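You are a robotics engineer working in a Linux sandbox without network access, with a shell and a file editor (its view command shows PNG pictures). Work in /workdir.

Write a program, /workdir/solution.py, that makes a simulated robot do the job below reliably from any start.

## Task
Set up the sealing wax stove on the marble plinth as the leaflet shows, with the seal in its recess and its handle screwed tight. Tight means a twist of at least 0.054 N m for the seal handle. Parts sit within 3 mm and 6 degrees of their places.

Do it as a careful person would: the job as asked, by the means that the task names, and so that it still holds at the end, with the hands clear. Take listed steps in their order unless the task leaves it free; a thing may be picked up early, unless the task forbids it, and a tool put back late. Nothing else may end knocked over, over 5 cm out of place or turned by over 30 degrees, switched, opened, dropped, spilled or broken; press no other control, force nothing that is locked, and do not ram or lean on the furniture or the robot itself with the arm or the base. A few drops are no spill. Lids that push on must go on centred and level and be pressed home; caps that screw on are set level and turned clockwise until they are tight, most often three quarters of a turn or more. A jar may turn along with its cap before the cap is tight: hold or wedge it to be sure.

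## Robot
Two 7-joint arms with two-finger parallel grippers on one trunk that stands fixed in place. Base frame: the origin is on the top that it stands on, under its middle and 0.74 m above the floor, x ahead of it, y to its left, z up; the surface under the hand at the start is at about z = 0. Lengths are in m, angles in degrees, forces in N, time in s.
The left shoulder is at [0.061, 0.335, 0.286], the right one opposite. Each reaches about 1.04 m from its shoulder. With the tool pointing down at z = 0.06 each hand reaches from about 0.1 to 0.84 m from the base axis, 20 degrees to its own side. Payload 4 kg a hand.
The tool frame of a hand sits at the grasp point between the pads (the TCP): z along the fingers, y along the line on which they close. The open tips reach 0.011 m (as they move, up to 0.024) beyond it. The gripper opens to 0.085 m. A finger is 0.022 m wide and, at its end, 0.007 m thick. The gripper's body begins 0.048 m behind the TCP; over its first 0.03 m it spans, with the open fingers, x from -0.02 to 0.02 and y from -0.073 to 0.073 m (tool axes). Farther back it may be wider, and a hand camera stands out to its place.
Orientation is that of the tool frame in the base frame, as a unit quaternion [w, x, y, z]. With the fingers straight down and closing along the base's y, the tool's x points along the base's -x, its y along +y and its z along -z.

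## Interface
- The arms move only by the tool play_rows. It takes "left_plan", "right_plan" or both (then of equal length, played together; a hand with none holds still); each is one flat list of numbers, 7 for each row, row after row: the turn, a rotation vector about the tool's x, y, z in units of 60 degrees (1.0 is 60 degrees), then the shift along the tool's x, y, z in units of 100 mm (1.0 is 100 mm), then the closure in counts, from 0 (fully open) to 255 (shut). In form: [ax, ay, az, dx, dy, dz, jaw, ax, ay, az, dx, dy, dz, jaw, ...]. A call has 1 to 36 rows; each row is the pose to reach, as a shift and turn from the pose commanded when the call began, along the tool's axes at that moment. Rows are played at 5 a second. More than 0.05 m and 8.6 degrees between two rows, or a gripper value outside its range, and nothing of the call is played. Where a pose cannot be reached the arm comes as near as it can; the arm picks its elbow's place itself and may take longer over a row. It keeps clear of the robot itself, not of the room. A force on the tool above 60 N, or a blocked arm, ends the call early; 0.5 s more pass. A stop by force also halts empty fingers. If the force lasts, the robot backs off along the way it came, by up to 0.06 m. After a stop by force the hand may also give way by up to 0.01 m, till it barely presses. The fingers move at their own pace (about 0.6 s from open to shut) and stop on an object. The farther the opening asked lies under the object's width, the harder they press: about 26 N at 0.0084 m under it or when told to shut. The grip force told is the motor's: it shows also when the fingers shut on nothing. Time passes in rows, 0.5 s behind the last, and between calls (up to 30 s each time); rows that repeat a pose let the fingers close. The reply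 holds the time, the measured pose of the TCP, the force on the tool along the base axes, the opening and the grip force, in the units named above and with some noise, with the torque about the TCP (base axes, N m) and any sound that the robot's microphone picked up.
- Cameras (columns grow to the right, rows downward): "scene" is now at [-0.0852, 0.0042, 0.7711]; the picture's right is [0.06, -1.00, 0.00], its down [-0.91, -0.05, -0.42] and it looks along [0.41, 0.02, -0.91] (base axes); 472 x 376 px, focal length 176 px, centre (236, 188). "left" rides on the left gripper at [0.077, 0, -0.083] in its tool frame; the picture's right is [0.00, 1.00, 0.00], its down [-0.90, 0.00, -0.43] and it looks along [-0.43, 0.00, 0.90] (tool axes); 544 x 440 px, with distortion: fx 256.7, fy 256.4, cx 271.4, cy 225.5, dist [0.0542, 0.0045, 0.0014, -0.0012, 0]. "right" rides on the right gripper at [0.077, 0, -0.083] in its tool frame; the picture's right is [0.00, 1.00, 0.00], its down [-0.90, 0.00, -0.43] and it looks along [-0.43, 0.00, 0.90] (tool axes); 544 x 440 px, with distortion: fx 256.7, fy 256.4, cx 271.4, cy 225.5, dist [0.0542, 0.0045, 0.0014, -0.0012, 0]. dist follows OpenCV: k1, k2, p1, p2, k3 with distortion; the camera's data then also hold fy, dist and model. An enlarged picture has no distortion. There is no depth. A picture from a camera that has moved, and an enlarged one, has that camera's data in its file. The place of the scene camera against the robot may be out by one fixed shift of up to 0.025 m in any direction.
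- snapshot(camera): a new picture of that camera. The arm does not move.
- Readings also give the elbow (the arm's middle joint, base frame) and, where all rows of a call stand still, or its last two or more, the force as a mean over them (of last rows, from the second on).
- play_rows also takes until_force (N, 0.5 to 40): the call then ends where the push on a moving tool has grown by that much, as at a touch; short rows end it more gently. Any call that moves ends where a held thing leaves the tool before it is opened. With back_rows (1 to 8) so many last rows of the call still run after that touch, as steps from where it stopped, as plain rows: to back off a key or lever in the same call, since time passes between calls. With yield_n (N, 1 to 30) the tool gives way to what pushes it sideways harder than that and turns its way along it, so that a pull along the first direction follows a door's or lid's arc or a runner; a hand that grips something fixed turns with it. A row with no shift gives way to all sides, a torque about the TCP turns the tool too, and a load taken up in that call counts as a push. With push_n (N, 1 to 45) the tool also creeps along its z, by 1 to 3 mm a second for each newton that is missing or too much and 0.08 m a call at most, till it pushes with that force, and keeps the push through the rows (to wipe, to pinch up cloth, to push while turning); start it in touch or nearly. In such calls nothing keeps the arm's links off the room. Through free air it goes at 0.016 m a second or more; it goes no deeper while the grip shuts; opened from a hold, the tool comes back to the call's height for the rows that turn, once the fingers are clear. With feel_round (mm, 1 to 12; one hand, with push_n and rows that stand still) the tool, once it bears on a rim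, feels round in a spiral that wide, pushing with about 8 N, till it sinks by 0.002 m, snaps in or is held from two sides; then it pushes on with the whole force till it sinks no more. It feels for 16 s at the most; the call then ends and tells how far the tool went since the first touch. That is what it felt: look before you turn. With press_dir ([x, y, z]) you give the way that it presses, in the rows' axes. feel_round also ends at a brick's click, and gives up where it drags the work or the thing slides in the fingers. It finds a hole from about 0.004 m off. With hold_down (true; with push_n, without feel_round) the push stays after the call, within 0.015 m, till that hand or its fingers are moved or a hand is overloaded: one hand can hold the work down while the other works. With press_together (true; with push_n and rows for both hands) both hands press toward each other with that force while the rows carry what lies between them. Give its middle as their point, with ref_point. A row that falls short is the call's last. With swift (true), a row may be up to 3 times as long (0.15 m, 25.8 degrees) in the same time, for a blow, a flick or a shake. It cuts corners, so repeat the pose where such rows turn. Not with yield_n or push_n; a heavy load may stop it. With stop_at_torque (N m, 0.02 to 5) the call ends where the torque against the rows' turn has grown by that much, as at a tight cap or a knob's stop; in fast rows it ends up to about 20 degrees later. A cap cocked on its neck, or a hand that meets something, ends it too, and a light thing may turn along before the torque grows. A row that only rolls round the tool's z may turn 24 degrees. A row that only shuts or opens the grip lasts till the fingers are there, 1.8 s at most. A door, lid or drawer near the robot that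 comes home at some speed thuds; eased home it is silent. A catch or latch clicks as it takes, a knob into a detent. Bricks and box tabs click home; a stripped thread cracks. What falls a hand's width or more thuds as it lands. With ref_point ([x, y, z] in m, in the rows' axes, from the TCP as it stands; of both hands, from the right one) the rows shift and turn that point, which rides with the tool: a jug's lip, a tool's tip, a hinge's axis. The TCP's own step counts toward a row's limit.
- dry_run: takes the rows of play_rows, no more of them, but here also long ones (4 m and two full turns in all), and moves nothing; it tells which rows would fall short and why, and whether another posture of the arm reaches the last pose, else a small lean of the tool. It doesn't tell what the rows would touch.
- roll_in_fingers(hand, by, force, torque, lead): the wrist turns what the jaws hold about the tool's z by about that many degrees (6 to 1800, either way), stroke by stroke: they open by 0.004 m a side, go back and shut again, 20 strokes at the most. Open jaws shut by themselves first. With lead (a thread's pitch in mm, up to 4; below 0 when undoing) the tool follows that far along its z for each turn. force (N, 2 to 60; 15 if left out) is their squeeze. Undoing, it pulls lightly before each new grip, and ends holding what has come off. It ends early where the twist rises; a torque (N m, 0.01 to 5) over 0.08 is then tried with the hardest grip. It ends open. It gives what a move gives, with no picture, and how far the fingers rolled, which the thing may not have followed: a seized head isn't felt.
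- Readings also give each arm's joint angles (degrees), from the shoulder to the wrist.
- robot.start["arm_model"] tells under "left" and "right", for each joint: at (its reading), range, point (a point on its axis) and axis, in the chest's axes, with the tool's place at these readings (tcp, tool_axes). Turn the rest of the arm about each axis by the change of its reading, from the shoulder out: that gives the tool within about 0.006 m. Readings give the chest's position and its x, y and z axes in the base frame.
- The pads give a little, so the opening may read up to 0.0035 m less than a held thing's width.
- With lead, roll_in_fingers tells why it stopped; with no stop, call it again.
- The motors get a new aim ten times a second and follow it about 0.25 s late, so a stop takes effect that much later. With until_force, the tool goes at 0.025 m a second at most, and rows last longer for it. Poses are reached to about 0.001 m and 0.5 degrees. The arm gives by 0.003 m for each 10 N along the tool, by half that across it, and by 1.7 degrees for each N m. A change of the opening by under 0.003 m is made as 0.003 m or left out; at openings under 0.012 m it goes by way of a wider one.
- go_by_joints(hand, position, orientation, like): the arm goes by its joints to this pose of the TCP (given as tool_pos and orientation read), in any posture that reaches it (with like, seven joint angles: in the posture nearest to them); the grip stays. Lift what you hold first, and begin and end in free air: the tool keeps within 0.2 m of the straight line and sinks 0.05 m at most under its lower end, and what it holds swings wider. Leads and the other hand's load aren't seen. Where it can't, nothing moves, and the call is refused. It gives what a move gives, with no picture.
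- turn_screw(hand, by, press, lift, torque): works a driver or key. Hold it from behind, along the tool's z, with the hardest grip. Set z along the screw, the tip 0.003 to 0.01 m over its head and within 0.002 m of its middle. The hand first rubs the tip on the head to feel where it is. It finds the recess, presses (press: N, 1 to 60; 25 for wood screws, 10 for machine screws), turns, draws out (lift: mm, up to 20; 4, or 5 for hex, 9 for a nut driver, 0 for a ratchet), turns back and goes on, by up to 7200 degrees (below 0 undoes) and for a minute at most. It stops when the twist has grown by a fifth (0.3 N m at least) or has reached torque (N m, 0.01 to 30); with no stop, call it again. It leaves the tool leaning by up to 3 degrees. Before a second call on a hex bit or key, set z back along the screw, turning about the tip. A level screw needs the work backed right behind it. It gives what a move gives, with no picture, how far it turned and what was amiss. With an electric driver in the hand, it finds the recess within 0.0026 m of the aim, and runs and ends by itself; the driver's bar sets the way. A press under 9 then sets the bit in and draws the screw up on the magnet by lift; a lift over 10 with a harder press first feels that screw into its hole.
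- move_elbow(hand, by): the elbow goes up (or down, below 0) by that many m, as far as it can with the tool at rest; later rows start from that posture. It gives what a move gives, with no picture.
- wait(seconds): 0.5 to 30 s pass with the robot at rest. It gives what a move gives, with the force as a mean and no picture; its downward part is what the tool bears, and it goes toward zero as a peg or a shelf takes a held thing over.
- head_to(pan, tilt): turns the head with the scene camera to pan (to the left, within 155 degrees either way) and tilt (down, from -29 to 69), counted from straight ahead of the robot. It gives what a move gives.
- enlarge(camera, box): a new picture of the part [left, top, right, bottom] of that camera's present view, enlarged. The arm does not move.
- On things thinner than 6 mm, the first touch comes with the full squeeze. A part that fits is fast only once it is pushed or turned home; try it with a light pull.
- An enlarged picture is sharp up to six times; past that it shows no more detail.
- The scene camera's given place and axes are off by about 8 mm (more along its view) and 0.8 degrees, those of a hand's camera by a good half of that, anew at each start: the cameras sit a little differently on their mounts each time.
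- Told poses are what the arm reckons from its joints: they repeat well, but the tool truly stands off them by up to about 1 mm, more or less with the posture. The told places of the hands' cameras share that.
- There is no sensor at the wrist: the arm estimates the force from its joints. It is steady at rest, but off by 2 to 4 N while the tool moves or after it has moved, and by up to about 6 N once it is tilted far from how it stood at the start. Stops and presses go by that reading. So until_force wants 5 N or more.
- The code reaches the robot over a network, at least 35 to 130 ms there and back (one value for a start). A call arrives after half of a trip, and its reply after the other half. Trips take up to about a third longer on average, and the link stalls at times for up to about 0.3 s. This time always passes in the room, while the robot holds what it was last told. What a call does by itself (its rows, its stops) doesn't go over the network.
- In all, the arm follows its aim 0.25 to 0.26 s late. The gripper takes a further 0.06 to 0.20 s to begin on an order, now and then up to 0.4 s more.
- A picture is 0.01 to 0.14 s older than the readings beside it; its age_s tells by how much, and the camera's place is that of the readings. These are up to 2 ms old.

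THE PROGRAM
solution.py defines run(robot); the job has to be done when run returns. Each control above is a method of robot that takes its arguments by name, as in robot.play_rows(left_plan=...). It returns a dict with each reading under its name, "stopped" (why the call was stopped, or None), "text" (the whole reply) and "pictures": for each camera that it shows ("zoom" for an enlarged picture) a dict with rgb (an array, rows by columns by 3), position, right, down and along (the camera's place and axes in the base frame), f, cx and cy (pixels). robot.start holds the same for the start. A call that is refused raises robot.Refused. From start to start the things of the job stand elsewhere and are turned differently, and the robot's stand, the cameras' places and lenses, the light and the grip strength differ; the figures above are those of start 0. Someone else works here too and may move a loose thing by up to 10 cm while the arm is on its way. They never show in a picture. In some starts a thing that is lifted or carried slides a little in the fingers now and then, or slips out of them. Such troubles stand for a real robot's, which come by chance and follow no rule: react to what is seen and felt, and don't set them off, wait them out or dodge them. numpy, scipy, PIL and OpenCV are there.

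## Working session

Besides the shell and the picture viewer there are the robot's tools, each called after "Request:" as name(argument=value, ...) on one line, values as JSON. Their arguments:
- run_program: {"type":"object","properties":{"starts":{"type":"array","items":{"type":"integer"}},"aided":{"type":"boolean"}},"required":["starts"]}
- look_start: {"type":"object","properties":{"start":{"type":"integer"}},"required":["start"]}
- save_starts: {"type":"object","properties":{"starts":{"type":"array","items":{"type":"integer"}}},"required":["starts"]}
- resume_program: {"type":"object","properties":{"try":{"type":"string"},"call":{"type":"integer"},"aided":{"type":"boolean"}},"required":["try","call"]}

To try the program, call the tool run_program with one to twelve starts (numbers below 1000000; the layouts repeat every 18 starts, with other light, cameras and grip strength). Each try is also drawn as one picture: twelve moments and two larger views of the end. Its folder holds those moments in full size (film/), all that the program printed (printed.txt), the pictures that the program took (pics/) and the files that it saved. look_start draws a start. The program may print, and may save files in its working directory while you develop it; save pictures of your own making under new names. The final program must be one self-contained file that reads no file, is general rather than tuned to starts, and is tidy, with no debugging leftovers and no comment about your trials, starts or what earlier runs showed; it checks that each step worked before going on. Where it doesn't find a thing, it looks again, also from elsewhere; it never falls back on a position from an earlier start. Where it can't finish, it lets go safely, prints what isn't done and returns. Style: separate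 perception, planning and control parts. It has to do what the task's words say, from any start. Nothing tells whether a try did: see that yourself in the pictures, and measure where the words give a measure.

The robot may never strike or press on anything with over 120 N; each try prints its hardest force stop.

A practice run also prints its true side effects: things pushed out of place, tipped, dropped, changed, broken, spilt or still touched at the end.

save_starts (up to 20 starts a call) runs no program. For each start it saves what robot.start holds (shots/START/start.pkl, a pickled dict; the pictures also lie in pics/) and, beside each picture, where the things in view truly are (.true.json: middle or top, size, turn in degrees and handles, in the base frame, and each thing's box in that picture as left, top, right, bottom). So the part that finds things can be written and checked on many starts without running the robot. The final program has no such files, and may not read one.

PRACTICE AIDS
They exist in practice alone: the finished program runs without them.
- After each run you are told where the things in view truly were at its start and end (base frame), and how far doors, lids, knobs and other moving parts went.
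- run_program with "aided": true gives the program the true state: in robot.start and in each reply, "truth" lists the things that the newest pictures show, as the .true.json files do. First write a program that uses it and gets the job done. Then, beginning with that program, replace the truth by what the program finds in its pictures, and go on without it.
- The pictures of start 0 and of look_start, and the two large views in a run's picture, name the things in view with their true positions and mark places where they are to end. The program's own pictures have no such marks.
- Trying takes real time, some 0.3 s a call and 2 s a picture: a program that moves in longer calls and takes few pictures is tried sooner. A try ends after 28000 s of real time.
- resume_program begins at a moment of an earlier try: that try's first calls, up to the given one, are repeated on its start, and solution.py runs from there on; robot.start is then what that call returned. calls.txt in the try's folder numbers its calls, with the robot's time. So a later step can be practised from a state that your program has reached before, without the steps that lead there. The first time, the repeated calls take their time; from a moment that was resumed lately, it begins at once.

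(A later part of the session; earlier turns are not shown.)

```bash
cd /workdir; mkdir -p dev; cat > dev/a.py <<'E'
import json,pickle,numpy as np,cv2
ims=[]
for s in range(18):
    d=pickle.load(open(f'shots/{s}/start.pkl','rb'))
    if s==0:
        for k,v in d.items():
            if k=='pictures': 
                for c,p in v.items(): print(c,{a:(b if a!='rgb' else b.shape) for a,b in p.items()})
            else: print(k,repr(v))
    t=json.load(open(f'shots/{s}/pics/000_scene.true.json'))
    print('---',s,d['left_tool_pos'],d['right_tool_pos'],d['head pan, tilt'] if 'head pan, tilt' in d else None, d['pictures']['scene']['position'], d['chest position'])
    for th in t['things']:
        print('   ',th['name'],th['centre'],th.get('size'),th.get('yaw'),th.get('tilt'),th.get('foot_top_z'))
    im=d['pictures']['scene']['rgb']
    ims.append(cv2.resize(im,(472,376)))
g=np.vstack([np.hstack(ims[i*3:i*3+3]) for i in range(3)])
cv2.imwrite('dev/g1.png',g[:,:,::-1])
g=np.vstack([np.hstack(ims[9+i*3:9+i*3+3]) for i in range(3)])
cv2.imwrite('dev/g2.png',g[:,:,::-1])
E
python3 dev/a.py
```

```text
stopped None
text 'time_s: 0.0\nleft_tool_pos: [0.527, 0.4814, 0.2621]\nleft_orientation: [-0.001, 0.0, 1.0, 0.0]\nleft_ft_force: [0.0, 0.0, 0.0]\nleft_torque: [0.0, 0.0, 0.0]\nleft_finger_gap: 0.0851\nleft_grip_force: 0.2\nleft_joint angles: [9.5, 31.2, 46.1, 80.9, -22.5, 77.4, -142.6]\nleft_elbow: [0.2799, 0.3011, 0.6431]\nright_tool_pos: [0.373, -0.0468, 0.3286]\nright_orientation: [0.0, 0.0, 1.0, 0.0]\nright_ft_force: [0.0, 0.0, 0.0]\nright_torque: [0.0, 0.0, 0.0]\nright_finger_gap: 0.0851\nright_grip_force: 0.0\nright_joint angles: [34.3, 16.0, -10.4, 84.0, 2.9, 80.3, 135.2]\nright_elbow: [0.1581, -0.27, 0.6909]\nchest position: [0.0001, -0.0002, 0.2857]\nchest axes: [[1.0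, 0.0, 0.0], [0.0, 1.0, 0.0], [0.0, 0.0, 1.0]]\nhead pan, tilt: [3.2, 65.5]'
time_s 0.0
left_tool_pos [0.527, 0.4814, 0.2621]
left_orientation [-0.001, 0.0, 1.0, 0.0]
left_ft_force [0.0, 0.0, 0.0]
left_torque [0.0, 0.0, 0.0]
left_finger_gap 0.0851
left_grip_force 0.2
left_joint angles [9.5, 31.2, 46.1, 80.9, -22.5, 77.4, -142.6]
left_elbow [0.2799, 0.3011, 0.6431]
right_tool_pos [0.373, -0.0468, 0.3286]
right_orientation [0.0, 0.0, 1.0, 0.0]
right_ft_force [0.0, 0.0, 0.0]
right_torque [0.0, 0.0, 0.0]
right_finger_gap 0.0851
right_grip_force 0.0
right_joint angles [34.3, 16.0, -10.4, 84.0, 2.9, 80.3, 135.2]
right_elbow [0.1581, -0.27, 0.6909]
chest position [0.0001, -0.0002, 0.2857]
chest axes [[1.0, 0.0, 0.0], [0.0, 1.0, 0.0], [0.0, 0.0, 1.0]]
head pan, tilt [3.2, 65.5]
scene {'position': array([-0.0852,  0.0042,  0.7711]), 'right': array([ 0.0553, -0.9985,  0.    ]), 'down': array([-0.9082, -0.0503, -0.4155]), 'along': array([ 0.4148,  0.023 , -0.9096]), 'f': 175.9, 'cx': 236.0, 'cy': 188.0, 'age_s': 0.045, 'rgb': (376, 472, 3)}
right {'position': array([ 0.296 , -0.0463,  0.4107]), 'right': array([ 0.0015,  1.    , -0.    ]), 'down': array([ 0.9027, -0.0014,  0.4303]), 'along': array([ 4.303e-01, -7.000e-04, -9.027e-01]), 'f': 256.7, 'cx': 271.4, 'cy': 225.5, 'fy': 256.4, 'dist': array([ 0.0542,  0.0045,  0.0014, -0.0012,  0.    ]), 'model': 'radial', 'age_s': 0.025, 'rgb': (440, 544, 3)}
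left {'position': array([0.4522, 0.4816, 0.3435]), 'right': array([ 2.6e-03,  1.0e+00, -3.0e-04]), 'down': array([ 0.9034, -0.0022,  0.4288]), 'along': array([ 0.4288, -0.0014, -0.9034]), 'f': 256.7, 'cx': 271.4, 'cy': 225.5, 'fy': 256.4, 'dist': array([ 0.0542,  0.0045,  0.0014, -0.0012,  0.    ]), 'model': 'radial', 'age_s': 0.049, 'rgb': (440, 544, 3)}
arm_model {'left': {'at': [9.46, 31.23, 46.05, 80.89, -22.45, 77.36, -142.65], 'range': [[-175.0, 175.0], [-126.0, 126.0], [-175.0, 175.0], [2.0, 145.0], [-175.0, 175.0], [-117.0, 117.0], [-175.0, 175.0]], 'point': [[0.06, 0.33, -0.1283], [0.0609, 0.3353, 0.0], [0.1695, 0.3237, 0.1799], [0.2803, 0.3007, 0.3574], [0.4451, 0.419, 0.3092], [0.5274, 0.4815, 0.2859], [0.5273, 0.4814, 0.1185]], 'axis': [[0.0, 0.0, -1.0], [0.1643, 0.9864, 0.0], [0.5115, -0.0852, 0.8551], [-0.4932, 0.7857, 0.3733], [0.7758, 0.5914, -0.2199], [-0.6061, 0.7954, 0.0008], [-0.0014, 0.0, -1.0]], 'slides': [False, False, False, False, False, False, False], 'tcp': [0.5271, 0.4814, -0.0236], 'tool_axes': [[-1.0, 0.0008, 0.0014], [0.0008, 1.0, 0.0], [-0.0014, 0.0, -1.0]]}, 'right': {'at': [34.29, 15.97, -10.4, 83.98, 2.88, 80.31, 135.22], 'range': [[-175.0, 175.0], [-126.0, 126.0], [-175.0, 175.0], [2.0, 145.0], [-175.0, 175.0], [-117.0, 117.0], [-175.0, 175.0]], 'point': [[0.06, -0.33, -0.1283], [0.063, -0.3344, 0.0], [0.1144, -0.3071, 0.2023], [0.1578, -0.2699, 0.4049], [0.2992, -0.1207, 0.3701], [0.3732, -0.047, 0.3523], [0.3731, -0.0468, 0.1848]], 'axis': [[0.0, 0.0, 1.0], [-0.5634, 0.8262, 0.0], [-0.2273, -0.155, -0.9614], [-0.6975, 0.7149, 0.0496], [-0.6997, -0.6943, 0.1683], [-0.7044, 0.7098, 0.0001], [0.0, -0.0001, 1.0]], 'slides': [False, False, False, False, False, False, False], 'tcp': [0.3731, -0.0468, 0.0428], 'tool_axes': [[-1.0, -0.0001,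 0.0], [-0.0001, 1.0, 0.0001], [0.0, 0.0001, -1.0]]}}
--- 0 [0.527, 0.4814, 0.2621] [0.373, -0.0468, 0.3286] [3.2, 65.5] [-0.0852  0.0042  0.7711] [0.0001, -0.0002, 0.2857]
    marble plinth [0.335, 0.036, 0.026] [0.17, 0.1, 0.029] 160.0 0 [0.011, 0.04]
    tea light [0.25, 0.219, 0.019] [0.038, 0.038, 0.016] 139.0 0 [0.011, 0.027]
    brass pillar [0.26, 0.275, 0.046] [0.012, 0.012, 0.066] -90.0 0 [0.013, 0.079]
    brass pillar [0.33, 0.275, 0.046] [0.012, 0.012, 0.066] -90.0 0 [0.013, 0.079]
    stove plate [0.36, 0.195, 0.027] [0.058, 0.058, 0.008] -90.0 0 [0.023, 0.031]
    melting spoon [0.356, -0.285, 0.024] [0.106, 0.036, 0.024] -109.0 1 [0.011, 0.037]
    square seal head [0.188, -0.261, 0.014] [0.024, 0.024, 0.027] 88.0 0 [0.0, 0.027]
    seal handle [0.147, -0.047, 0.013] [0.029, 0.029, 0.075] -99.0 84 [-0.01, 0.036]
    blue project board [0.34, 0.035, 0.012] [0.8, 0.28, 0.024] -90.0 0 [0.0, 0.024]
    wax stove leaflet [0.612, -0.038, 0.133] [0.42, 0.193, 0.265] -89.0 0 [0.0, 0.265]
    towel [0.315, 0.658, 0.008] None None None None
--- 1 [0.3878, 0.2468, 0.3594] [0.5029, -0.2067, 0.2658] [-1.7, 65.9] [-0.086  -0.0023  0.7704] [0.0001, 0.0001, 0.2858]
    marble plinth [0.355, -0.088, 0.026] [0.17, 0.1, 0.029] -19.0 0 [0.011, 0.04]
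    tea light [0.208, 0.042, 0.019] [0.038, 0.038, 0.016] 45.0 0 [0.011, 0.027]
    brass pillar [0.26, 0.235, 0.046] [0.012, 0.012, 0.066] -90.0 0 [0.013, 0.079]
    brass pillar [0.26, 0.175, 0.046] [0.012, 0.012, 0.066] -90.0 0 [0.013, 0.079]
    brass pillar [0.33, 0.235, 0.046] [0.012, 0.012, 0.066] -90.0 0 [0.013, 0.079]
    brass pillar [0.33, 0.175, 0.046] [0.012, 0.012, 0.066] -90.0 0 [0.013, 0.079]
    stove plate [0.36, 0.095, 0.027] [0.058, 0.058, 0.008] -90.0 0 [0.023, 0.031]
    melting spoon [0.394, -0.325, 0.024] [0.106, 0.036, 0.024] -31.0 1 [0.011, 0.037]
    square seal head [0.205, -0.23, 0.025] [0.024, 0.024, 0.027] -61.0 0 [0.011, 0.038]
    seal handle [0.236, -0.321, 0.024] [0.029, 0.029, 0.075] 142.0 84 [0.006, 0.042]
    wax stove leaflet [0.605, -0.097, 0.133] [0.42, 0.193, 0.265] -90.0 0 [0.0, 0.265]
    blue project board [0.34, -0.065, 0.012] [0.8, 0.28, 0.024] -90.0 0 [0.0, 0.024]
--- 2 [0.5058, 0.2999, 0.3115] [0.4407, -0.1304, 0.2918] [-20.6, 61.2] [-0.0829 -0.029   0.7769] [0.0001, -0.0, 0.2858]
    marble plinth [0.332, -0.134, 0.026] [0.17, 0.1, 0.029] -166.0 0 [0.011, 0.04]
    tea light [0.154, 0.175, 0.019] [0.038, 0.038, 0.016] -91.0 0 [0.011, 0.027]
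    brass pillar [0.21, 0.235, 0.046] [0.012, 0.012, 0.066] -90.0 0 [0.013, 0.079]
    brass pillar [0.21, 0.175, 0.046] [0.012, 0.012, 0.066] -90.0 0 [0.013, 0.079]
    brass pillar [0.28, 0.235, 0.046] [0.012, 0.012, 0.066] -90.0 0 [0.013, 0.079]
    brass pillar [0.28, 0.175, 0.046] [0.012, 0.012, 0.066] -90.0 0 [0.013, 0.079]
    stove plate [0.31, 0.095, 0.027] [0.058, 0.058, 0.008] -90.0 0 [0.023, 0.031]
    melting spoon [0.343, -0.28, 0.019] [0.106, 0.036, 0.024] -34.0 9 [-0.002, 0.04]
    square seal head [0.163, -0.112, 0.025] [0.024, 0.024, 0.027] 31.0 0 [0.011, 0.038]
    seal handle [0.22, -0.371, 0.024] [0.029, 0.029, 0.075] -122.0 84 [0.001, 0.047]
    wax stove leaflet [0.561, -0.142, 0.133] [0.42, 0.193, 0.265] -89.0 0 [0.0, 0.265]
    blue project board [0.29, -0.065, 0.012] [0.8, 0.28, 0.024] -90.0 0 [0.0, 0.024]
--- 3 [0.4533, 0.3005, 0.3612] [0.4281, -0.1678, 0.268] [-13.2, 68.8] [-0.093  -0.0158  0.767 ] [-0.0002, 0.0001, 0.286]
    marble plinth [0.321, -0.135, 0.026] [0.17, 0.1, 0.029] 166.0 0 [0.011, 0.04]
    tea light [0.436, -0.03, 0.019] [0.038, 0.038, 0.016] 86.0 0 [0.011, 0.027]
    brass pillar [0.33, 0.235, 0.046] [0.012, 0.012, 0.066] -90.0 0 [0.013, 0.079]
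    brass pillar [0.33, 0.175, 0.046] [0.012, 0.012, 0.066] -90.0 0 [0.013, 0.079]
    stove plate [0.36, 0.095, 0.027] [0.058, 0.058, 0.008] -90.0 0 [0.023, 0.031]
    melting spoon [0.302, -0.312, 0.019] [0.106, 0.036, 0.024] 102.0 9 [-0.001, 0.039]
    square seal head [0.164, -0.116, 0.014] [0.024, 0.024, 0.027] 19.0 0 [0.0, 0.027]
    seal handle [0.152, -0.31, 0.013] [0.029, 0.029, 0.075] -124.0 84 [-0.01, 0.036]
    wax stove leaflet [0.613, -0.042, 0.133] [0.42, 0.193, 0.265] -90.0 0 [0.0, 0.265]
    blue project board [0.34, -0.065, 0.012] [0.8, 0.28, 0.024] -90.0 0 [0.0, 0.024]
--- 4 [0.4477, 0.309, 0.2708] [0.4419, -0.128, 0.3426] [-9.9, 61.0] [-0.0786 -0.0142  0.7771] [-0.0, -0.0, 0.2859]
    marble plinth [0.3, -0.065, 0.026] [0.17, 0.1, 0.029] -90.0 0 [0.011, 0.04]
    tea light [0.421, -0.048, 0.019] [0.038, 0.038, 0.016] -111.0 0 [0.011, 0.027]
    brass pillar [0.26, 0.235, 0.046] [0.012, 0.012, 0.066] -90.0 0 [0.013, 0.079]
    brass pillar [0.26, 0.175, 0.046] [0.012, 0.012, 0.066] -90.0 0 [0.013, 0.079]
    brass pillar [0.33, 0.235, 0.046] [0.012, 0.012, 0.066] -90.0 0 [0.013, 0.079]
    brass pillar [0.33, 0.175, 0.046] [0.012, 0.012, 0.066] -90.0 0 [0.013, 0.079]
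    stove plate [0.36, 0.095, 0.027] [0.058, 0.058, 0.008] -90.0 0 [0.023, 0.031]
    melting spoon [0.295, -0.39, 0.019] [0.106, 0.036, 0.024] -90.0 9 [-0.001, 0.039]
    square seal head [0.266, -0.188, 0.025] [0.024, 0.024, 0.027] 110.0 0 [0.011, 0.038]
    seal handle [0.221, -0.358, 0.024] [0.029, 0.029, 0.075] -86.0 84 [0.006, 0.042]
    wax stove leaflet [0.604, -0.148, 0.133] [0.42, 0.193, 0.265] -92.0 0 [0.0, 0.265]
    blue project board [0.34, -0.065, 0.012] [0.8, 0.28, 0.024] -90.0 0 [0.0, 0.024]
    towel [0.315, 0.558, 0.008] None None None None
--- 5 [0.4084, 0.211, 0.2727] [0.4823, -0.2507, 0.2861] [-19.2, 56.1] [-0.0743 -0.0298  0.7845] [-0.0, -0.0001, 0.2858]
    marble plinth [0.341, -0.147, 0.026] [0.17, 0.1, 0.029] -179.0 0 [0.011, 0.04]
    tea light [0.31, -0.038, 0.019] [0.038, 0.038, 0.016] -23.0 0 [0.011, 0.027]
    brass pillar [0.26, 0.235, 0.046] [0.012, 0.012, 0.066] -90.0 0 [0.013, 0.079]
    brass pillar [0.26, 0.175, 0.046] [0.012, 0.012, 0.066] -90.0 0 [0.013, 0.079]
    brass pillar [0.33, 0.235, 0.046] [0.012, 0.012, 0.066] -90.0 0 [0.013, 0.079]
    brass pillar [0.33, 0.175, 0.046] [0.012, 0.012, 0.066] -90.0 0 [0.013, 0.079]
    stove plate [0.36, 0.095, 0.027] [0.058, 0.058, 0.008] -90.0 0 [0.023, 0.031]
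    melting spoon [0.417, -0.323, 0.024] [0.106, 0.036, 0.024] -43.0 1 [0.011, 0.037]
    square seal head [0.171, -0.287, 0.014] [0.024, 0.024, 0.027] 138.0 0 [0.0, 0.027]
    seal handle [0.131, -0.166, 0.013] [0.029, 0.029, 0.075] -116.0 84 [-0.01, 0.036]
    wax stove leaflet [0.6, -0.046, 0.133] [0.42, 0.193, 0.265] -88.0 0 [0.0, 0.265]
    blue project board [0.34, -0.065, 0.012] [0.8, 0.28, 0.024] -90.0 0 [0.0, 0.024]
    towel [0.315, 0.558, 0.008] None None None None
--- 6 [0.4364, 0.3245, 0.2833] [0.4548, -0.067, 0.3647] [-10.0, 57.3] [-0.0724 -0.0154  0.7828] [-0.0001, 0.0001, 0.2857]
    marble plinth [0.375, -0.087, 0.026] [0.17, 0.1, 0.029] 1.0 0 [0.011, 0.04]
    tea light [0.426, 0.01, 0.019] [0.038, 0.038, 0.016] 31.0 0 [0.011, 0.027]
    brass pillar [0.26, 0.235, 0.046] [0.012, 0.012, 0.066] -90.0 0 [0.013, 0.079]
    brass pillar [0.26, 0.175, 0.046] [0.012, 0.012, 0.066] -90.0 0 [0.013, 0.079]
    brass pillar [0.33, 0.235, 0.046] [0.012, 0.012, 0.066] -90.0 0 [0.013, 0.079]
    brass pillar [0.33, 0.175, 0.046] [0.012, 0.012, 0.066] -90.0 0 [0.013, 0.079]
    stove plate [0.36, 0.095, 0.027] [0.058, 0.058, 0.008] -90.0 0 [0.023, 0.031]
    melting spoon [0.319, -0.385, 0.019] [0.106, 0.036, 0.024] 99.0 9 [-0.001, 0.039]
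    square seal head [0.188, -0.07, 0.019] [0.024, 0.024, 0.027] 111.0 35 [-0.001, 0.04]
    seal handle [0.159, -0.144, 0.013] [0.029, 0.029, 0.075] -135.0 84 [-0.01, 0.036]
    wax stove leaflet [0.609, -0.052, 0.133] [0.42, 0.193, 0.265] -91.0 0 [0.0, 0.265]
    blue project board [0.34, -0.065, 0.012] [0.8, 0.28, 0.024] -90.0 0 [0.0, 0.024]
    towel [0.315, 0.558, 0.008] None None None None
--- 7 [0.4229, 0.1802, 0.2612] [0.4334, -0.1534, 0.3595] [-19.4, 61.5] [-0.0828 -0.0272  0.7764] [-0.0001, -0.0001, 0.2856]
    marble plinth [0.3, -0.144, 0.026] [0.17, 0.1, 0.029] -114.0 0 [0.011, 0.04]
    tea light [0.215, 0.086, 0.019] [0.038, 0.038, 0.016] -174.0 0 [0.011, 0.027]
    brass pillar [0.257, 0.227, 0.046] [0.012, 0.012, 0.066] -90.0 0 [0.013, 0.079]
    brass pillar [0.257, 0.167, 0.046] [0.012, 0.012, 0.066] -90.0 0 [0.013, 0.079]
    brass pillar [0.327, 0.228, 0.046] [0.012, 0.012, 0.066] -90.0 0 [0.013, 0.079]
    brass pillar [0.327, 0.168, 0.046] [0.012, 0.012, 0.066] -90.0 0 [0.013, 0.079]
    stove plate [0.358, 0.088, 0.027] [0.058, 0.058, 0.008] -90.0 0 [0.023, 0.031]
    melting spoon [0.399, -0.342, 0.027] [0.106, 0.036, 0.024] -94.0 0 [0.015, 0.039]
    square seal head [0.189, -0.29, 0.02] [0.024, 0.024, 0.027] 124.0 34 [-0.001, 0.041]
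    seal handle [0.251, -0.378, 0.024] [0.029, 0.029, 0.075] 33.0 84 [0.001, 0.047]
    wax stove leaflet [0.604, -0.093, 0.133] [0.42, 0.193, 0.265] -92.0 0 [0.0, 0.265]
    blue project board [0.339, -0.072, 0.012] [0.8, 0.28, 0.024] -90.0 0 [0.0, 0.024]
--- 8 [0.4683, 0.2756, 0.288] [0.4517, -0.0846, 0.3222] [-15.6, 60.7] [-0.0798 -0.0224  0.7776] [-0.0002, -0.0001, 0.2859]
    marble plinth [0.354, -0.061, 0.026] [0.17, 0.1, 0.029] 38.0 0 [0.011, 0.04]
    tea light [0.406, 0.207, 0.019] [0.038, 0.038, 0.016] -168.0 0 [0.011, 0.027]
    brass pillar [0.26, 0.235, 0.046] [0.012, 0.012, 0.066] -90.0 0 [0.013, 0.079]
    brass pillar [0.33, 0.235, 0.046] [0.012, 0.012, 0.066] -90.0 0 [0.013, 0.079]
    brass pillar [0.33, 0.175, 0.046] [0.012, 0.012, 0.066] -90.0 0 [0.013, 0.079]
    stove plate [0.36, 0.095, 0.027] [0.058, 0.058, 0.008] -90.0 0 [0.023, 0.031]
    melting spoon [0.316, -0.354, 0.019] [0.106, 0.036, 0.024] -63.0 9 [-0.002, 0.04]
    square seal head [0.176, -0.194, 0.014] [0.024, 0.024, 0.027] 111.0 0 [0.0, 0.027]
    seal handle [0.244, -0.346, 0.024] [0.029, 0.029, 0.075] 69.0 84 [0.001, 0.047]
    wax stove leaflet [0.595, -0.065, 0.133] [0.42, 0.193, 0.265] -90.0 0 [0.0, 0.265]
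    blue project board [0.34, -0.065, 0.012] [0.8, 0.28, 0.024] -90.0 0 [0.0, 0.024]
    towel [0.315, 0.558, 0.008] None None None None
--- 9 [0.4162, 0.1959, 0.3124] [0.431, -0.1601, 0.3294] [0.1, 66.2] [-8.650e-02  1.000e-04  7.701e-01] [-0.0001, -0.0001, 0.2858]
    marble plinth [0.29, -0.156, 0.026] [0.17, 0.1, 0.029] 69.0 0 [0.011, 0.04]
    tea light [0.161, 0.082, 0.019] [0.038, 0.038, 0.016] -43.0 0 [0.011, 0.027]
    brass pillar [0.28, 0.235, 0.046] [0.012, 0.012, 0.066] -90.0 0 [0.013, 0.079]
    brass pillar [0.28, 0.175, 0.046] [0.012, 0.012, 0.066] -90.0 0 [0.013, 0.079]
    stove plate [0.31, 0.095, 0.027] [0.058, 0.058, 0.008] -90.0 0 [0.023, 0.031]
    melting spoon [0.339, -0.345, 0.025] [0.106, 0.036, 0.024] -5.0 2 [0.011, 0.039]
    square seal head [0.151, -0.092, 0.025] [0.024, 0.024, 0.027] 145.0 0 [0.011, 0.038]
    seal handle [0.196, -0.288, 0.024] [0.029, 0.029, 0.075] -12.0 84 [0.006, 0.042]
    wax stove leaflet [0.55, -0.071, 0.133] [0.42, 0.193, 0.265] -91.0 0 [0.0, 0.265]
    blue project board [0.29, -0.065, 0.012] [0.8, 0.28, 0.024] -90.0 0 [0.0, 0.024]
--- 10 [0.4439, 0.1198, 0.2727] [0.47, -0.2732, 0.2997] [-11.4, 58.8] [-0.0754 -0.0171  0.7804] [0.0001, -0.0001, 0.2856]
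    marble plinth [0.358, -0.15, 0.026] [0.17, 0.1, 0.029] -20.0 0 [0.011, 0.04]
    tea light [0.4, 0.153, 0.019] [0.038, 0.038, 0.016] 120.0 0 [0.011, 0.027]
    brass pillar [0.253, 0.182, 0.046] [0.012, 0.012, 0.066] -90.0 0 [0.013, 0.079]
    brass pillar [0.323, 0.182, 0.046] [0.012, 0.012, 0.066] -90.0 0 [0.013, 0.079]
    brass pillar [0.323, 0.122, 0.046] [0.012, 0.012, 0.066] -90.0 0 [0.013, 0.079]
    stove plate [0.353, 0.042, 0.027] [0.058, 0.058, 0.008] -90.0 0 [0.023, 0.031]
    melting spoon [0.393, -0.391, 0.024] [0.106, 0.036, 0.024] -72.0 1 [0.011, 0.037]
    square seal head [0.238, -0.32, 0.025] [0.024, 0.024, 0.027] -143.0 0 [0.011, 0.038]
    seal handle [0.168, -0.347, 0.017] [0.029, 0.029, 0.075] 85.0 97 [-0.007, 0.04]
    wax stove leaflet [0.614, -0.15, 0.133] [0.42, 0.193, 0.265] -90.0 0 [0.0, 0.265]
    blue project board [0.332, -0.118, 0.012] [0.8, 0.28, 0.024] -90.0 0 [0.0, 0.024]
--- 11 [0.4317, 0.4191, 0.361] [0.376, -0.0129, 0.3332] [-1.5, 62.6] [-0.0802 -0.0021  0.7749] [-0.0001, 0.0, 0.2858]
    marble plinth [0.3, 0.035, 0.026] [0.17, 0.1, 0.029] -90.0 0 [0.011, 0.04]
    tea light [0.399, 0.095, 0.019] [0.038, 0.038, 0.016] -96.0 0 [0.011, 0.027]
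    brass pillar [0.26, 0.335, 0.046] [0.012, 0.012, 0.066] -90.0 0 [0.013, 0.079]
    brass pillar [0.26, 0.275, 0.046] [0.012, 0.012, 0.066] -90.0 0 [0.013, 0.079]
    brass pillar [0.33, 0.335, 0.046] [0.012, 0.012, 0.066] -90.0 0 [0.013, 0.079]
    brass pillar [0.33, 0.275, 0.046] [0.012, 0.012, 0.066] -90.0 0 [0.013, 0.079]
    stove plate [0.36, 0.195, 0.027] [0.058, 0.058, 0.008] -90.0 0 [0.023, 0.031]
    melting spoon [0.448, -0.26, 0.019] [0.106, 0.036, 0.024] 75.0 9 [-0.001, 0.039]
    square seal head [0.162, -0.114, 0.011] [0.024, 0.024, 0.027] -86.0 126 [-0.007, 0.028]
    seal handle [0.275, -0.185, 0.024] [0.029, 0.029, 0.075] -79.0 84 [0.006, 0.042]
    blue project board [0.34, 0.035, 0.012] [0.8, 0.28, 0.024] -90.0 0 [0.0, 0.024]
    wax stove leaflet [0.597, 0.073, 0.133] [0.42, 0.193, 0.265] -89.0 0 [0.0, 0.265]
    towel [0.315, 0.658, 0.008] None None None None
--- 12 [0.4704, 0.2712, 0.2614] [0.4313, -0.1597, 0.354] [-17.3, 67.4] [-0.0919 -0.0212  0.7686] [-0.0001, -0.0, 0.2859]
    marble plinth [0.327, -0.201, 0.026] [0.17, 0.1, 0.029] -19.0 0 [0.011, 0.04]
    tea light [0.403, 0.172, 0.019] [0.038, 0.038, 0.016] -167.0 0 [0.011, 0.027]
    brass pillar [0.26, 0.235, 0.046] [0.012, 0.012, 0.066] -90.0 0 [0.013, 0.079]
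    brass pillar [0.26, 0.175, 0.046] [0.012, 0.012, 0.066] -90.0 0 [0.013, 0.079]
    brass pillar [0.33, 0.235, 0.046] [0.012, 0.012, 0.066] -90.0 0 [0.013, 0.079]
    brass pillar [0.33, 0.175, 0.046] [0.012, 0.012, 0.066] -90.0 0 [0.013, 0.079]
    stove plate [0.36, 0.095, 0.027] [0.058, 0.058, 0.008] -90.0 0 [0.023, 0.031]
    melting spoon [0.283, -0.397, 0.019] [0.106, 0.036, 0.024] 41.0 9 [-0.002, 0.04]
    square seal head [0.162, -0.113, 0.014] [0.024, 0.024, 0.027] 75.0 0 [0.0, 0.027]
    seal handle [0.129, -0.331, 0.013] [0.029, 0.029, 0.075] -20.0 84 [-0.01, 0.036]
    wax stove leaflet [0.595, -0.065, 0.133] [0.42, 0.193, 0.265] -90.0 0 [0.0, 0.265]
    blue project board [0.34, -0.065, 0.012] [0.8, 0.28, 0.024] -90.0 0 [0.0, 0.024]
    towel [0.315, 0.558, 0.008] None None None None
--- 13 [0.5013, 0.3478, 0.3196] [0.4471, -0.1069, 0.2952] [1.0, 61.9] [-0.0789  0.0014  0.7758] [0.0001, -0.0, 0.2858]
    marble plinth [0.383, -0.13, 0.026] [0.17, 0.1, 0.029] -170.0 0 [0.011, 0.04]
    tea light [0.424, 0.012, 0.019] [0.038, 0.038, 0.016] 34.0 0 [0.011, 0.027]
    brass pillar [0.33, 0.285, 0.046] [0.012, 0.012, 0.066] -90.0 0 [0.013, 0.079]
    brass pillar [0.33, 0.225, 0.046] [0.012, 0.012, 0.066] -90.0 0 [0.013, 0.079]
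    stove plate [0.36, 0.145, 0.027] [0.058, 0.058, 0.008] -90.0 0 [0.023, 0.031]
    melting spoon [0.398, -0.325, 0.024] [0.106, 0.036, 0.024] -76.0 1 [0.011, 0.037]
    square seal head [0.174, -0.054, 0.012] [0.024, 0.024, 0.027] 26.0 90 [0.0, 0.024]
    seal handle [0.163, -0.145, 0.013] [0.029, 0.029, 0.075] -161.0 84 [-0.006, 0.032]
    wax stove leaflet [0.609, 0.049, 0.133] [0.42, 0.193, 0.265] -92.0 0 [0.0, 0.265]
    blue project board [0.34, -0.015, 0.012] [0.8, 0.28, 0.024] -90.0 0 [0.0, 0.024]
    towel [0.315, 0.608, 0.008] None None None None
--- 14 [0.4575, 0.4294, 0.3621] [0.3746, -0.0272, 0.2712] [7.6, 64.3] [-0.0838  0.0102  0.7726] [0.0, -0.0001, 0.2859]
    marble plinth [0.298, 0.004, 0.026] [0.17, 0.1, 0.029] 91.0 0 [0.011, 0.04]
    tea light [0.213, 0.257, 0.019] [0.038, 0.038, 0.016] -114.0 0 [0.011, 0.027]
    brass pillar [0.26, 0.335, 0.046] [0.012, 0.012, 0.066] -90.0 0 [0.013, 0.079]
    brass pillar [0.26, 0.275, 0.046] [0.012, 0.012, 0.066] -90.0 0 [0.013, 0.079]
    brass pillar [0.33, 0.335, 0.046] [0.012, 0.012, 0.066] -90.0 0 [0.013, 0.079]
    brass pillar [0.33, 0.275, 0.046] [0.012, 0.012, 0.066] -90.0 0 [0.013, 0.079]
    stove plate [0.36, 0.195, 0.027] [0.058, 0.058, 0.008] -90.0 0 [0.023, 0.031]
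    melting spoon [0.483, -0.219, 0.015] [0.106, 0.036, 0.024] 167.0 17 [-0.013, 0.042]
    square seal head [0.214, -0.275, 0.025] [0.024, 0.024, 0.027] 131.0 0 [0.011, 0.038]
    seal handle [0.173, -0.23, 0.018] [0.029, 0.029, 0.075] -121.0 76 [-0.01, 0.046]
    blue project board [0.34, 0.035, 0.012] [0.8, 0.28, 0.024] -90.0 0 [0.0, 0.024]
    wax stove leaflet [0.595, 0.047, 0.133] [0.42, 0.193, 0.265] -91.0 0 [0.0, 0.265]
    towel [0.315, 0.658, 0.008] None None None None
--- 15 [0.4182, 0.1911, 0.3476] [0.4444, -0.1175, 0.3159] [-5.7, 66.6] [-0.0877 -0.0072  0.7695] [-0.0002, 0.0002, 0.2857]
    marble plinth [0.275, -0.066, 0.026] [0.17, 0.1, 0.029] 162.0 0 [0.011, 0.04]
    tea light [0.429, -0.022, 0.019] [0.038, 0.038, 0.016] -85.0 0 [0.011, 0.027]
    brass pillar [0.26, 0.235, 0.046] [0.012, 0.012, 0.066] -90.0 0 [0.013, 0.079]
    brass pillar [0.26, 0.175, 0.046] [0.012, 0.012, 0.066] -90.0 0 [0.013, 0.079]
    brass pillar [0.33, 0.235, 0.046] [0.012, 0.012, 0.066] -90.0 0 [0.013, 0.079]
    brass pillar [0.33, 0.175, 0.046] [0.012, 0.012, 0.066] -90.0 0 [0.013, 0.079]
    stove plate [0.36, 0.095, 0.027] [0.058, 0.058, 0.008] -90.0 0 [0.023, 0.031]
    melting spoon [0.47, -0.371, 0.015] [0.106, 0.036, 0.024] 149.0 17 [-0.013, 0.042]
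    square seal head [0.162, -0.298, 0.011] [0.024, 0.024, 0.027] -176.0 126 [-0.007, 0.028]
    seal handle [0.155, -0.349, 0.013] [0.029, 0.029, 0.075] 131.0 85 [-0.007, 0.033]
    wax stove leaflet [0.605, -0.06, 0.133] [0.42, 0.193, 0.265] -92.0 0 [0.0, 0.265]
    blue project board [0.34, -0.065, 0.012] [0.8, 0.28, 0.024] -90.0 0 [0.0, 0.024]
--- 16 [0.4545, 0.0684, 0.3652] [0.4743, -0.2658, 0.2574] [-18.1, 68.2] [-0.0937 -0.0217  0.7675] [0.0, 0.0, 0.2858]
    marble plinth [0.38, -0.207, 0.026] [0.17, 0.1, 0.029] 149.0 0 [0.011, 0.04]
    tea light [0.211, 0.044, 0.019] [0.038, 0.038, 0.016] -34.0 0 [0.011, 0.027]
    brass pillar [0.26, 0.117, 0.046] [0.012, 0.012, 0.066] -90.0 0 [0.013, 0.079]
    brass pillar [0.33, 0.117, 0.046] [0.012, 0.012, 0.066] -90.0 0 [0.013, 0.079]
    brass pillar [0.33, 0.057, 0.046] [0.012, 0.012, 0.066] -90.0 0 [0.013, 0.079]
    stove plate [0.36, -0.023, 0.027] [0.058, 0.058, 0.008] -90.0 0 [0.023, 0.031]
    melting spoon [0.298, -0.474, 0.019] [0.106, 0.036, 0.024] -42.0 9 [-0.002, 0.04]
    square seal head [0.173, -0.111, 0.012] [0.024, 0.024, 0.027] 159.0 90 [0.0, 0.024]
    seal handle [0.189, -0.342, 0.017] [0.029, 0.029, 0.075] -168.0 98 [-0.002, 0.037]
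    wax stove leaflet [0.604, -0.176, 0.133] [0.42, 0.193, 0.265] -89.0 0 [0.0, 0.265]
    blue project board [0.341, -0.183, 0.012] [0.8, 0.28, 0.024] -90.0 0 [0.0, 0.024]
--- 17 [0.4316, 0.158, 0.3553] [0.5033, -0.2055, 0.2747] [-11.8, 66.9] [-0.0894 -0.0149  0.7692] [-0.0002, -0.0002, 0.2861]
    marble plinth [0.303, -0.198, 0.026] [0.17, 0.1, 0.029] -59.0 0 [0.011, 0.04]
    tea light [0.341, -0.052, 0.019] [0.038, 0.038, 0.016] -3.0 0 [0.011, 0.027]
    brass pillar [0.28, 0.185, 0.046] [0.012, 0.012, 0.066] -90.0 0 [0.013, 0.079]
    brass pillar [0.28, 0.125, 0.046] [0.012, 0.012, 0.066] -90.0 0 [0.013, 0.079]
    stove plate [0.31, 0.045, 0.027] [0.058, 0.058, 0.008] -90.0 0 [0.023, 0.031]
    melting spoon [0.35, -0.473, 0.019] [0.106, 0.036, 0.024] 119.0 9 [-0.002, 0.04]
    square seal head [0.138, -0.138, 0.02] [0.024, 0.024, 0.027] 121.0 36 [-0.001, 0.04]
    seal handle [0.112, -0.201, 0.013] [0.029, 0.029, 0.075] -102.0 84 [-0.01, 0.036]
    wax stove leaflet [0.556, -0.21, 0.133] [0.42, 0.193, 0.265] -88.0 0 [0.0, 0.265]
    blue project board [0.29, -0.115, 0.012] [0.8, 0.28, 0.024] -90.0 0 [0.0, 0.024]
```

View /workdir/dev/g1.png

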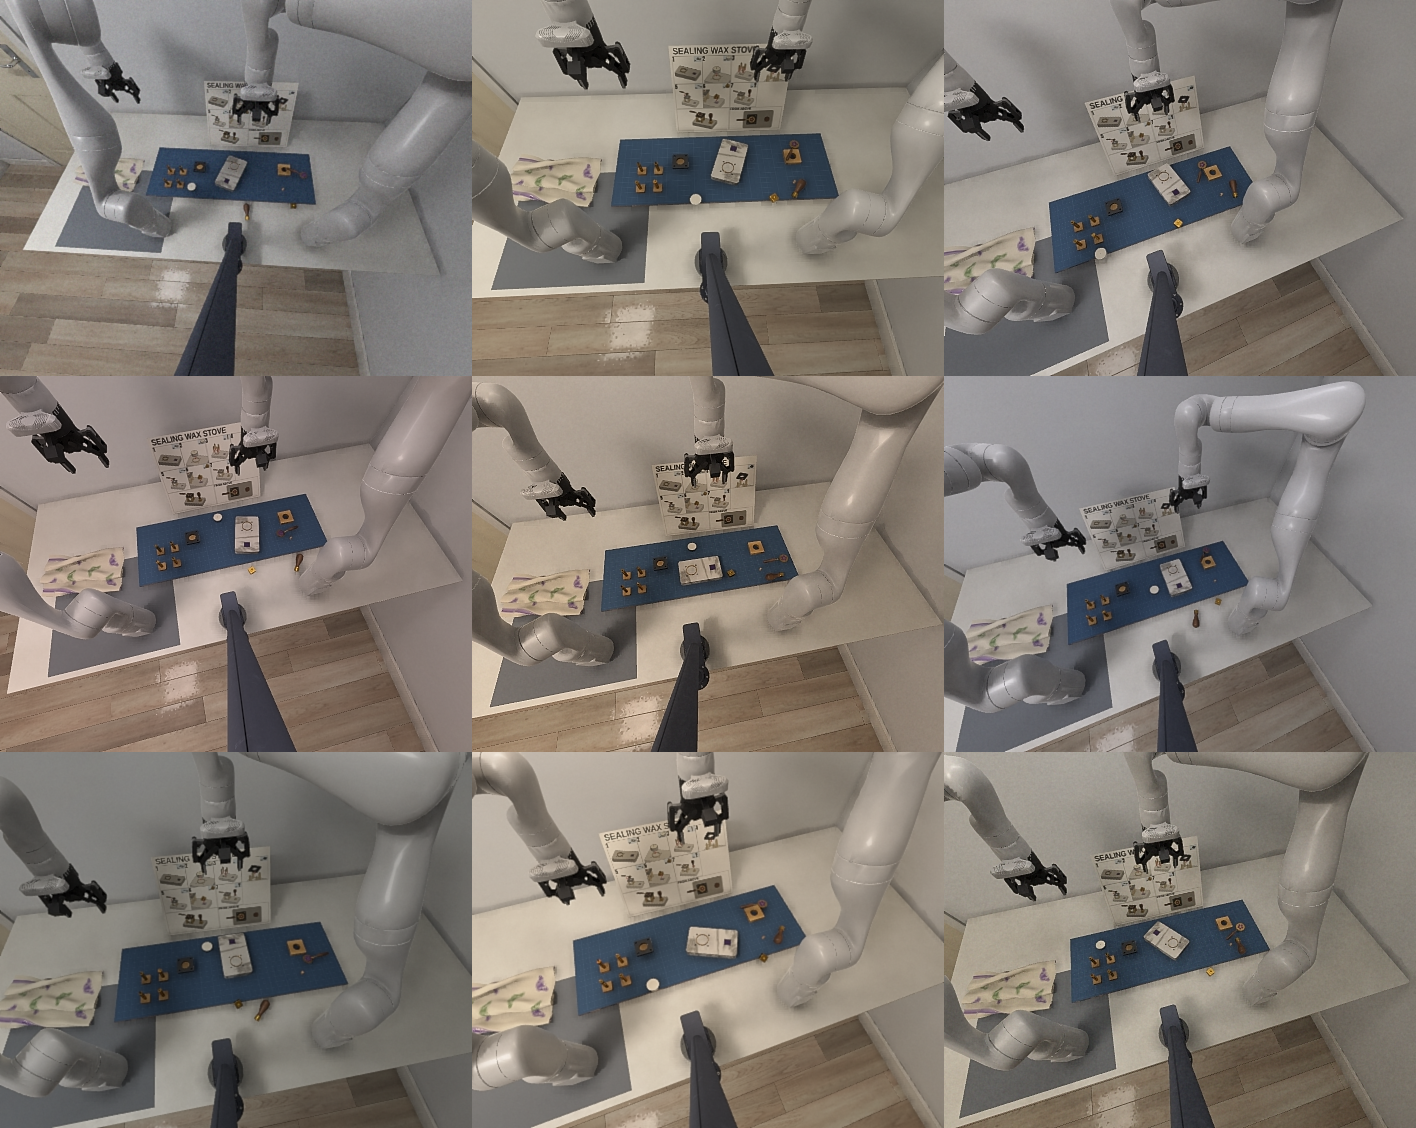

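View /workdir/dev/g2.png

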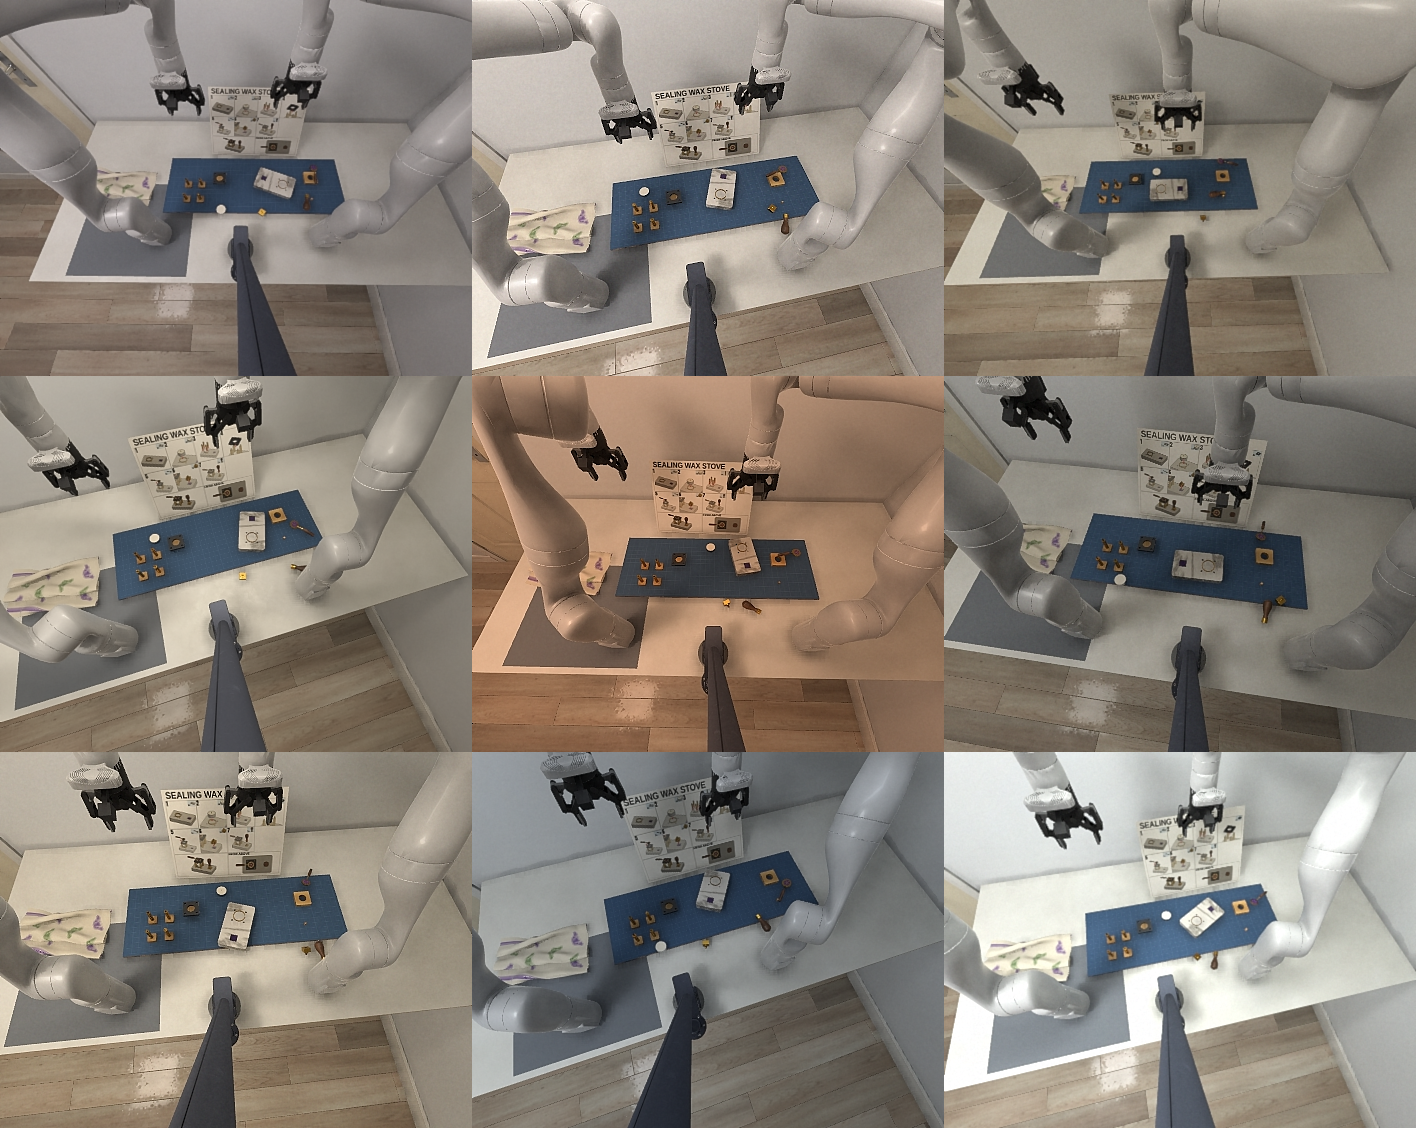

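```bash
cd /workdir; cat > dev/lib0.py <<'E'
import numpy as np, cv2, pickle
from scipy.spatial.transform import Rotation as Rot
def q2R(q): return Rot.from_quat([q[1],q[2],q[3],q[0]]).as_matrix()
def R2q(R):
    q=Rot.from_matrix(R).as_quat(); return [float(q[3]),float(q[0]),float(q[1]),float(q[2])]
DOWN=np.diag([-1.,1,-1])
def Rz(d): return Rot.from_euler('z',d,degrees=True).as_matrix()
def Ry(d): return Rot.from_euler('y',d,degrees=True).as_matrix()
def Rx(d): return Rot.from_euler('x',d,degrees=True).as_matrix()
class Arm:
    def __init__(s,robot,side):
        s.r=robot; s.side=side; s.last=robot.start; s.jaw=0
    @property
    def p(s): return np.array(s.last[s.side+'_tool_pos'])
    @property
    def R(s): return q2R(s.last[s.side+'_orientation'])
    def move(s,p,R=None,jaw=None,step=0.04,astep=8,hold=1,**kw):
        p=np.array(p,float); R=s.R if R is None else R
        if jaw is not None: s.jaw=jaw
        while True:
            p0,R0=s.p,s.R
            d=R0.T@(p-p0); rv=Rot.from_matrix(R0.T@R).as_rotvec(degrees=True)
            n=max(1,int(np.ceil(max(np.linalg.norm(d)/step,np.linalg.norm(rv)/astep))))
            rows=[]
            for i in range(1,min(n,34)+1): rows+=list(rv*i/n/60)+list(d*i/n/0.1)+[s.jaw]
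            rows+=rows[-7:]*hold
            s.last=s.r.play_rows(**{s.side+'_plan':[float(x) for x in rows]},**kw)
            if n<=34 or s.last['stopped']: return s.last
E
cat dev/lib0.py > solution.py; cat >> solution.py <<'E'
def run(robot):
    import time
    L=Arm(robot,'left'); R=Arm(robot,'right')
    T={t['name']:t for t in robot.start['truth']['things']} if isinstance(robot.start['truth'],dict) else {t['name']:t for t in robot.start['truth']}
    print(type(robot.start['truth']), list(robot.start.keys()))
    r=R.move([0.35,-0.45,0.3])
    print(r['text']); print(r.keys(), r['pictures'].keys())
    r=robot.snapshot(camera='scene')
    print(r['text']); print(r.keys(), r['pictures'].keys())
    r=robot.enlarge(camera='scene',box=[196,76,306,156])
    print(r['text']); print({k:(v if k!='rgb' else v.shape) for k,v in r['pictures']['zoom'].items()})
    # hand camera on the leaflet
    r=R.move([0.40,-0.04,0.22],Ry(-30)@DOWN)
    print(r['text'])
    r=robot.snapshot(camera='right')
    for b in ([100,20,444,300],[100,20,280,160],[264,20,444,160],[100,140,280,290],[264,140,444,290]):
        r=robot.enlarge(camera='right',box=b)
        print({k:(v if k!='rgb' else v.shape) for k,v in r['pictures']['zoom'].items()})
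E
```

```text
(no output)
```

Request:
run_program(starts=[0], aided=true)

```text
start 0: the program ran to its end; ended at 9 s after 10 calls; force stops 0; side effects: none; picture: runs/002_start0/film.png
truly, at the start (base frame, m): marble plinth middle [0.335, 0.036, 0.026], turned 160.0 degrees; tea light middle [0.25, 0.219, 0.019], turned 139.0 degrees; brass pillar middle [0.26, 0.275, 0.046], turned -90.0 degrees; brass pillar middle [0.33, 0.275, 0.046], turned -90.0 degrees; stove plate middle [0.36, 0.195, 0.027], turned -90.0 degrees; melting spoon middle [0.356, -0.285, 0.024], turned -109.0 degrees; square seal head middle [0.188, -0.261, 0.014], turned 88.0 degrees; seal handle middle [0.147, -0.047, 0.013], turned -99.0 degrees; blue project board middle [0.34, 0.035, 0.012], turned -90.0 degrees; wax stove leaflet middle [0.612, -0.038, 0.133], turned -89.0 degrees; towel middle [0.315, 0.658, 0.008], its own corners [[0.434, 0.808, 0.003], [0.252, 0.822, 0.001], [0.238, 0.507, 0.001], [0.368, 0.501, 0.001]], 44% lying open
truly, at the end (base frame, m): marble plinth middle [0.335, 0.036, 0.026], turned 160.0 degrees; tea light middle [0.25, 0.219, 0.019], turned 139.0 degrees; stove plate middle [0.36, 0.195, 0.027], turned -90.0 degrees; melting spoon middle [0.356, -0.285, 0.024], turned -109.0 degrees; square seal head middle [0.188, -0.261, 0.014], turned 88.0 degrees; seal handle middle [0.147, -0.047, 0.013], turned -99.0 degrees; blue project board middle [0.34, 0.035, 0.012], turned -90.0 degrees; wax stove leaflet middle [0.612, -0.038, 0.133], turned -89.0 degrees; towel middle [0.315, 0.658, 0.008], its own corners [[0.434, 0.808, 0.003], [0.252, 0.822, 0.001], [0.238, 0.507, 0.001], [0.368, 0.501, 0.001]], 44% lying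 open
ict_keys([])
taken
dict_keys(['stopped', 'text', 'taken', 'truth', 'pictures']) dict_keys(['scene'])
4.29 times; it has an f, cx and cy of its own
{'position': array([-0.0852,  0.0041,  0.7711]), 'right': array([ 0.0553, -0.9985,  0.    ]), 'down': array([-0.9082, -0.0503, -0.4155]), 'along': array([ 0.4148,  0.023 , -0.9096]), 'f': 754.7, 'cx': 171.6, 'cy': 496.9, 'age_s': 0.047, 'rgb': (376, 472, 3)}
time_s: 8.8
left_tool_pos: [0.527, 0.4814, 0.2621]
left_orientation: [-0.001, 0.0, 1.0, 0.0]
left_ft_force: [-0.4, -0.5, 0.6]
left_torque: [-0.02, 0.13, -0.1]
left_finger_gap: 0.0851
left_grip_force: 0.0
left_joint angles: [9.5, 31.2, 46.1, 80.9, -22.5, 77.3, -142.6]
left_elbow: [0.2799, 0.3011, 0.6431]
right_tool_pos: [0.4006, -0.0394, 0.2199]
right_orientation: [0.257, -0.002, 0.966, -0.003]
right_ft_force: [0.0, -0.5, 2.2]
right_torque: [0.25, 0.23, -0.07]
right_finger_gap: 0.0851
right_grip_force: 0.1
right_joint angles: [12.0, 27.0, -61.6, 114.3, 63.9, 60.0, 73.1]
right_elbow: [0.2438, -0.3, 0.663]
right joints allow a turn about the tool's z of: [260.0, -110.0]
chest position: [0.0001, -0.0002, 0.2857]
chest axes: [[1.0, 0.0001, 0.0], [-0.0001, 1.0, 0.0], [0.0, 0.0, 1.0]]
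head pan, tilt: [3.2, 65.5]
{'position': array([ 0.2923, -0.039 ,  0.253 ]), 'right': array([-0.0015,  1.    , -0.0047]), 'down': array([0.5696, 0.0048, 0.8219]), 'along': array([ 0.8219, -0.0015, -0.5696]), 'f': 414.2, 'cx': 270.4, 'cy': 321.8, 'age_s': 0.02, 'rgb': (442, 544, 3)}
{'position': array([ 0.2923, -0.039 ,  0.253 ]), 'right': array([-0.0016,  1.    , -0.0046]), 'down': array([0.5695, 0.0048, 0.822 ]), 'along': array([ 0.822 , -0.0013, -0.5695]), 'f': 797.3, 'cx': 517.3, 'cy': 629.8, 'age_s': 0.029, 'rgb': (442, 544, 3)}
{'position': array([ 0.2923, -0.0391,  0.253 ]), 'right': array([-0.0017,  1.    , -0.0045]), 'down': array([0.5694, 0.0048, 0.822 ]), 'along': array([ 0.822 , -0.0012, -0.5694]), 'f': 794.1, 'cx': 22.7, 'cy': 628.4, 'age_s': 0.039, 'rgb': (442, 544, 3)}
{'position': array([ 0.2923, -0.0391,  0.253 ]), 'right': array([-0.0018,  1.    , -0.0045]), 'down': array([0.5694, 0.0048, 0.822 ]), 'along': array([ 0.8221, -0.0011, -0.5694]), 'f': 758.5, 'cx': 506.1, 'cy': 251.7, 'age_s': 0.029, 'rgb': (442, 544, 3)}
{'position': array([ 0.2923, -0.039 ,  0.253 ]), 'right': array([-0.0019,  1.    , -0.0044]), 'down': array([0.5693, 0.0047, 0.8221]), 'along': array([ 0.8221, -0.001 , -0.5694]), 'f': 758.5, 'cx': 33.3, 'cy': 251.7, 'age_s': 0.028, 'rgb': (442, 544, 3)}
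```

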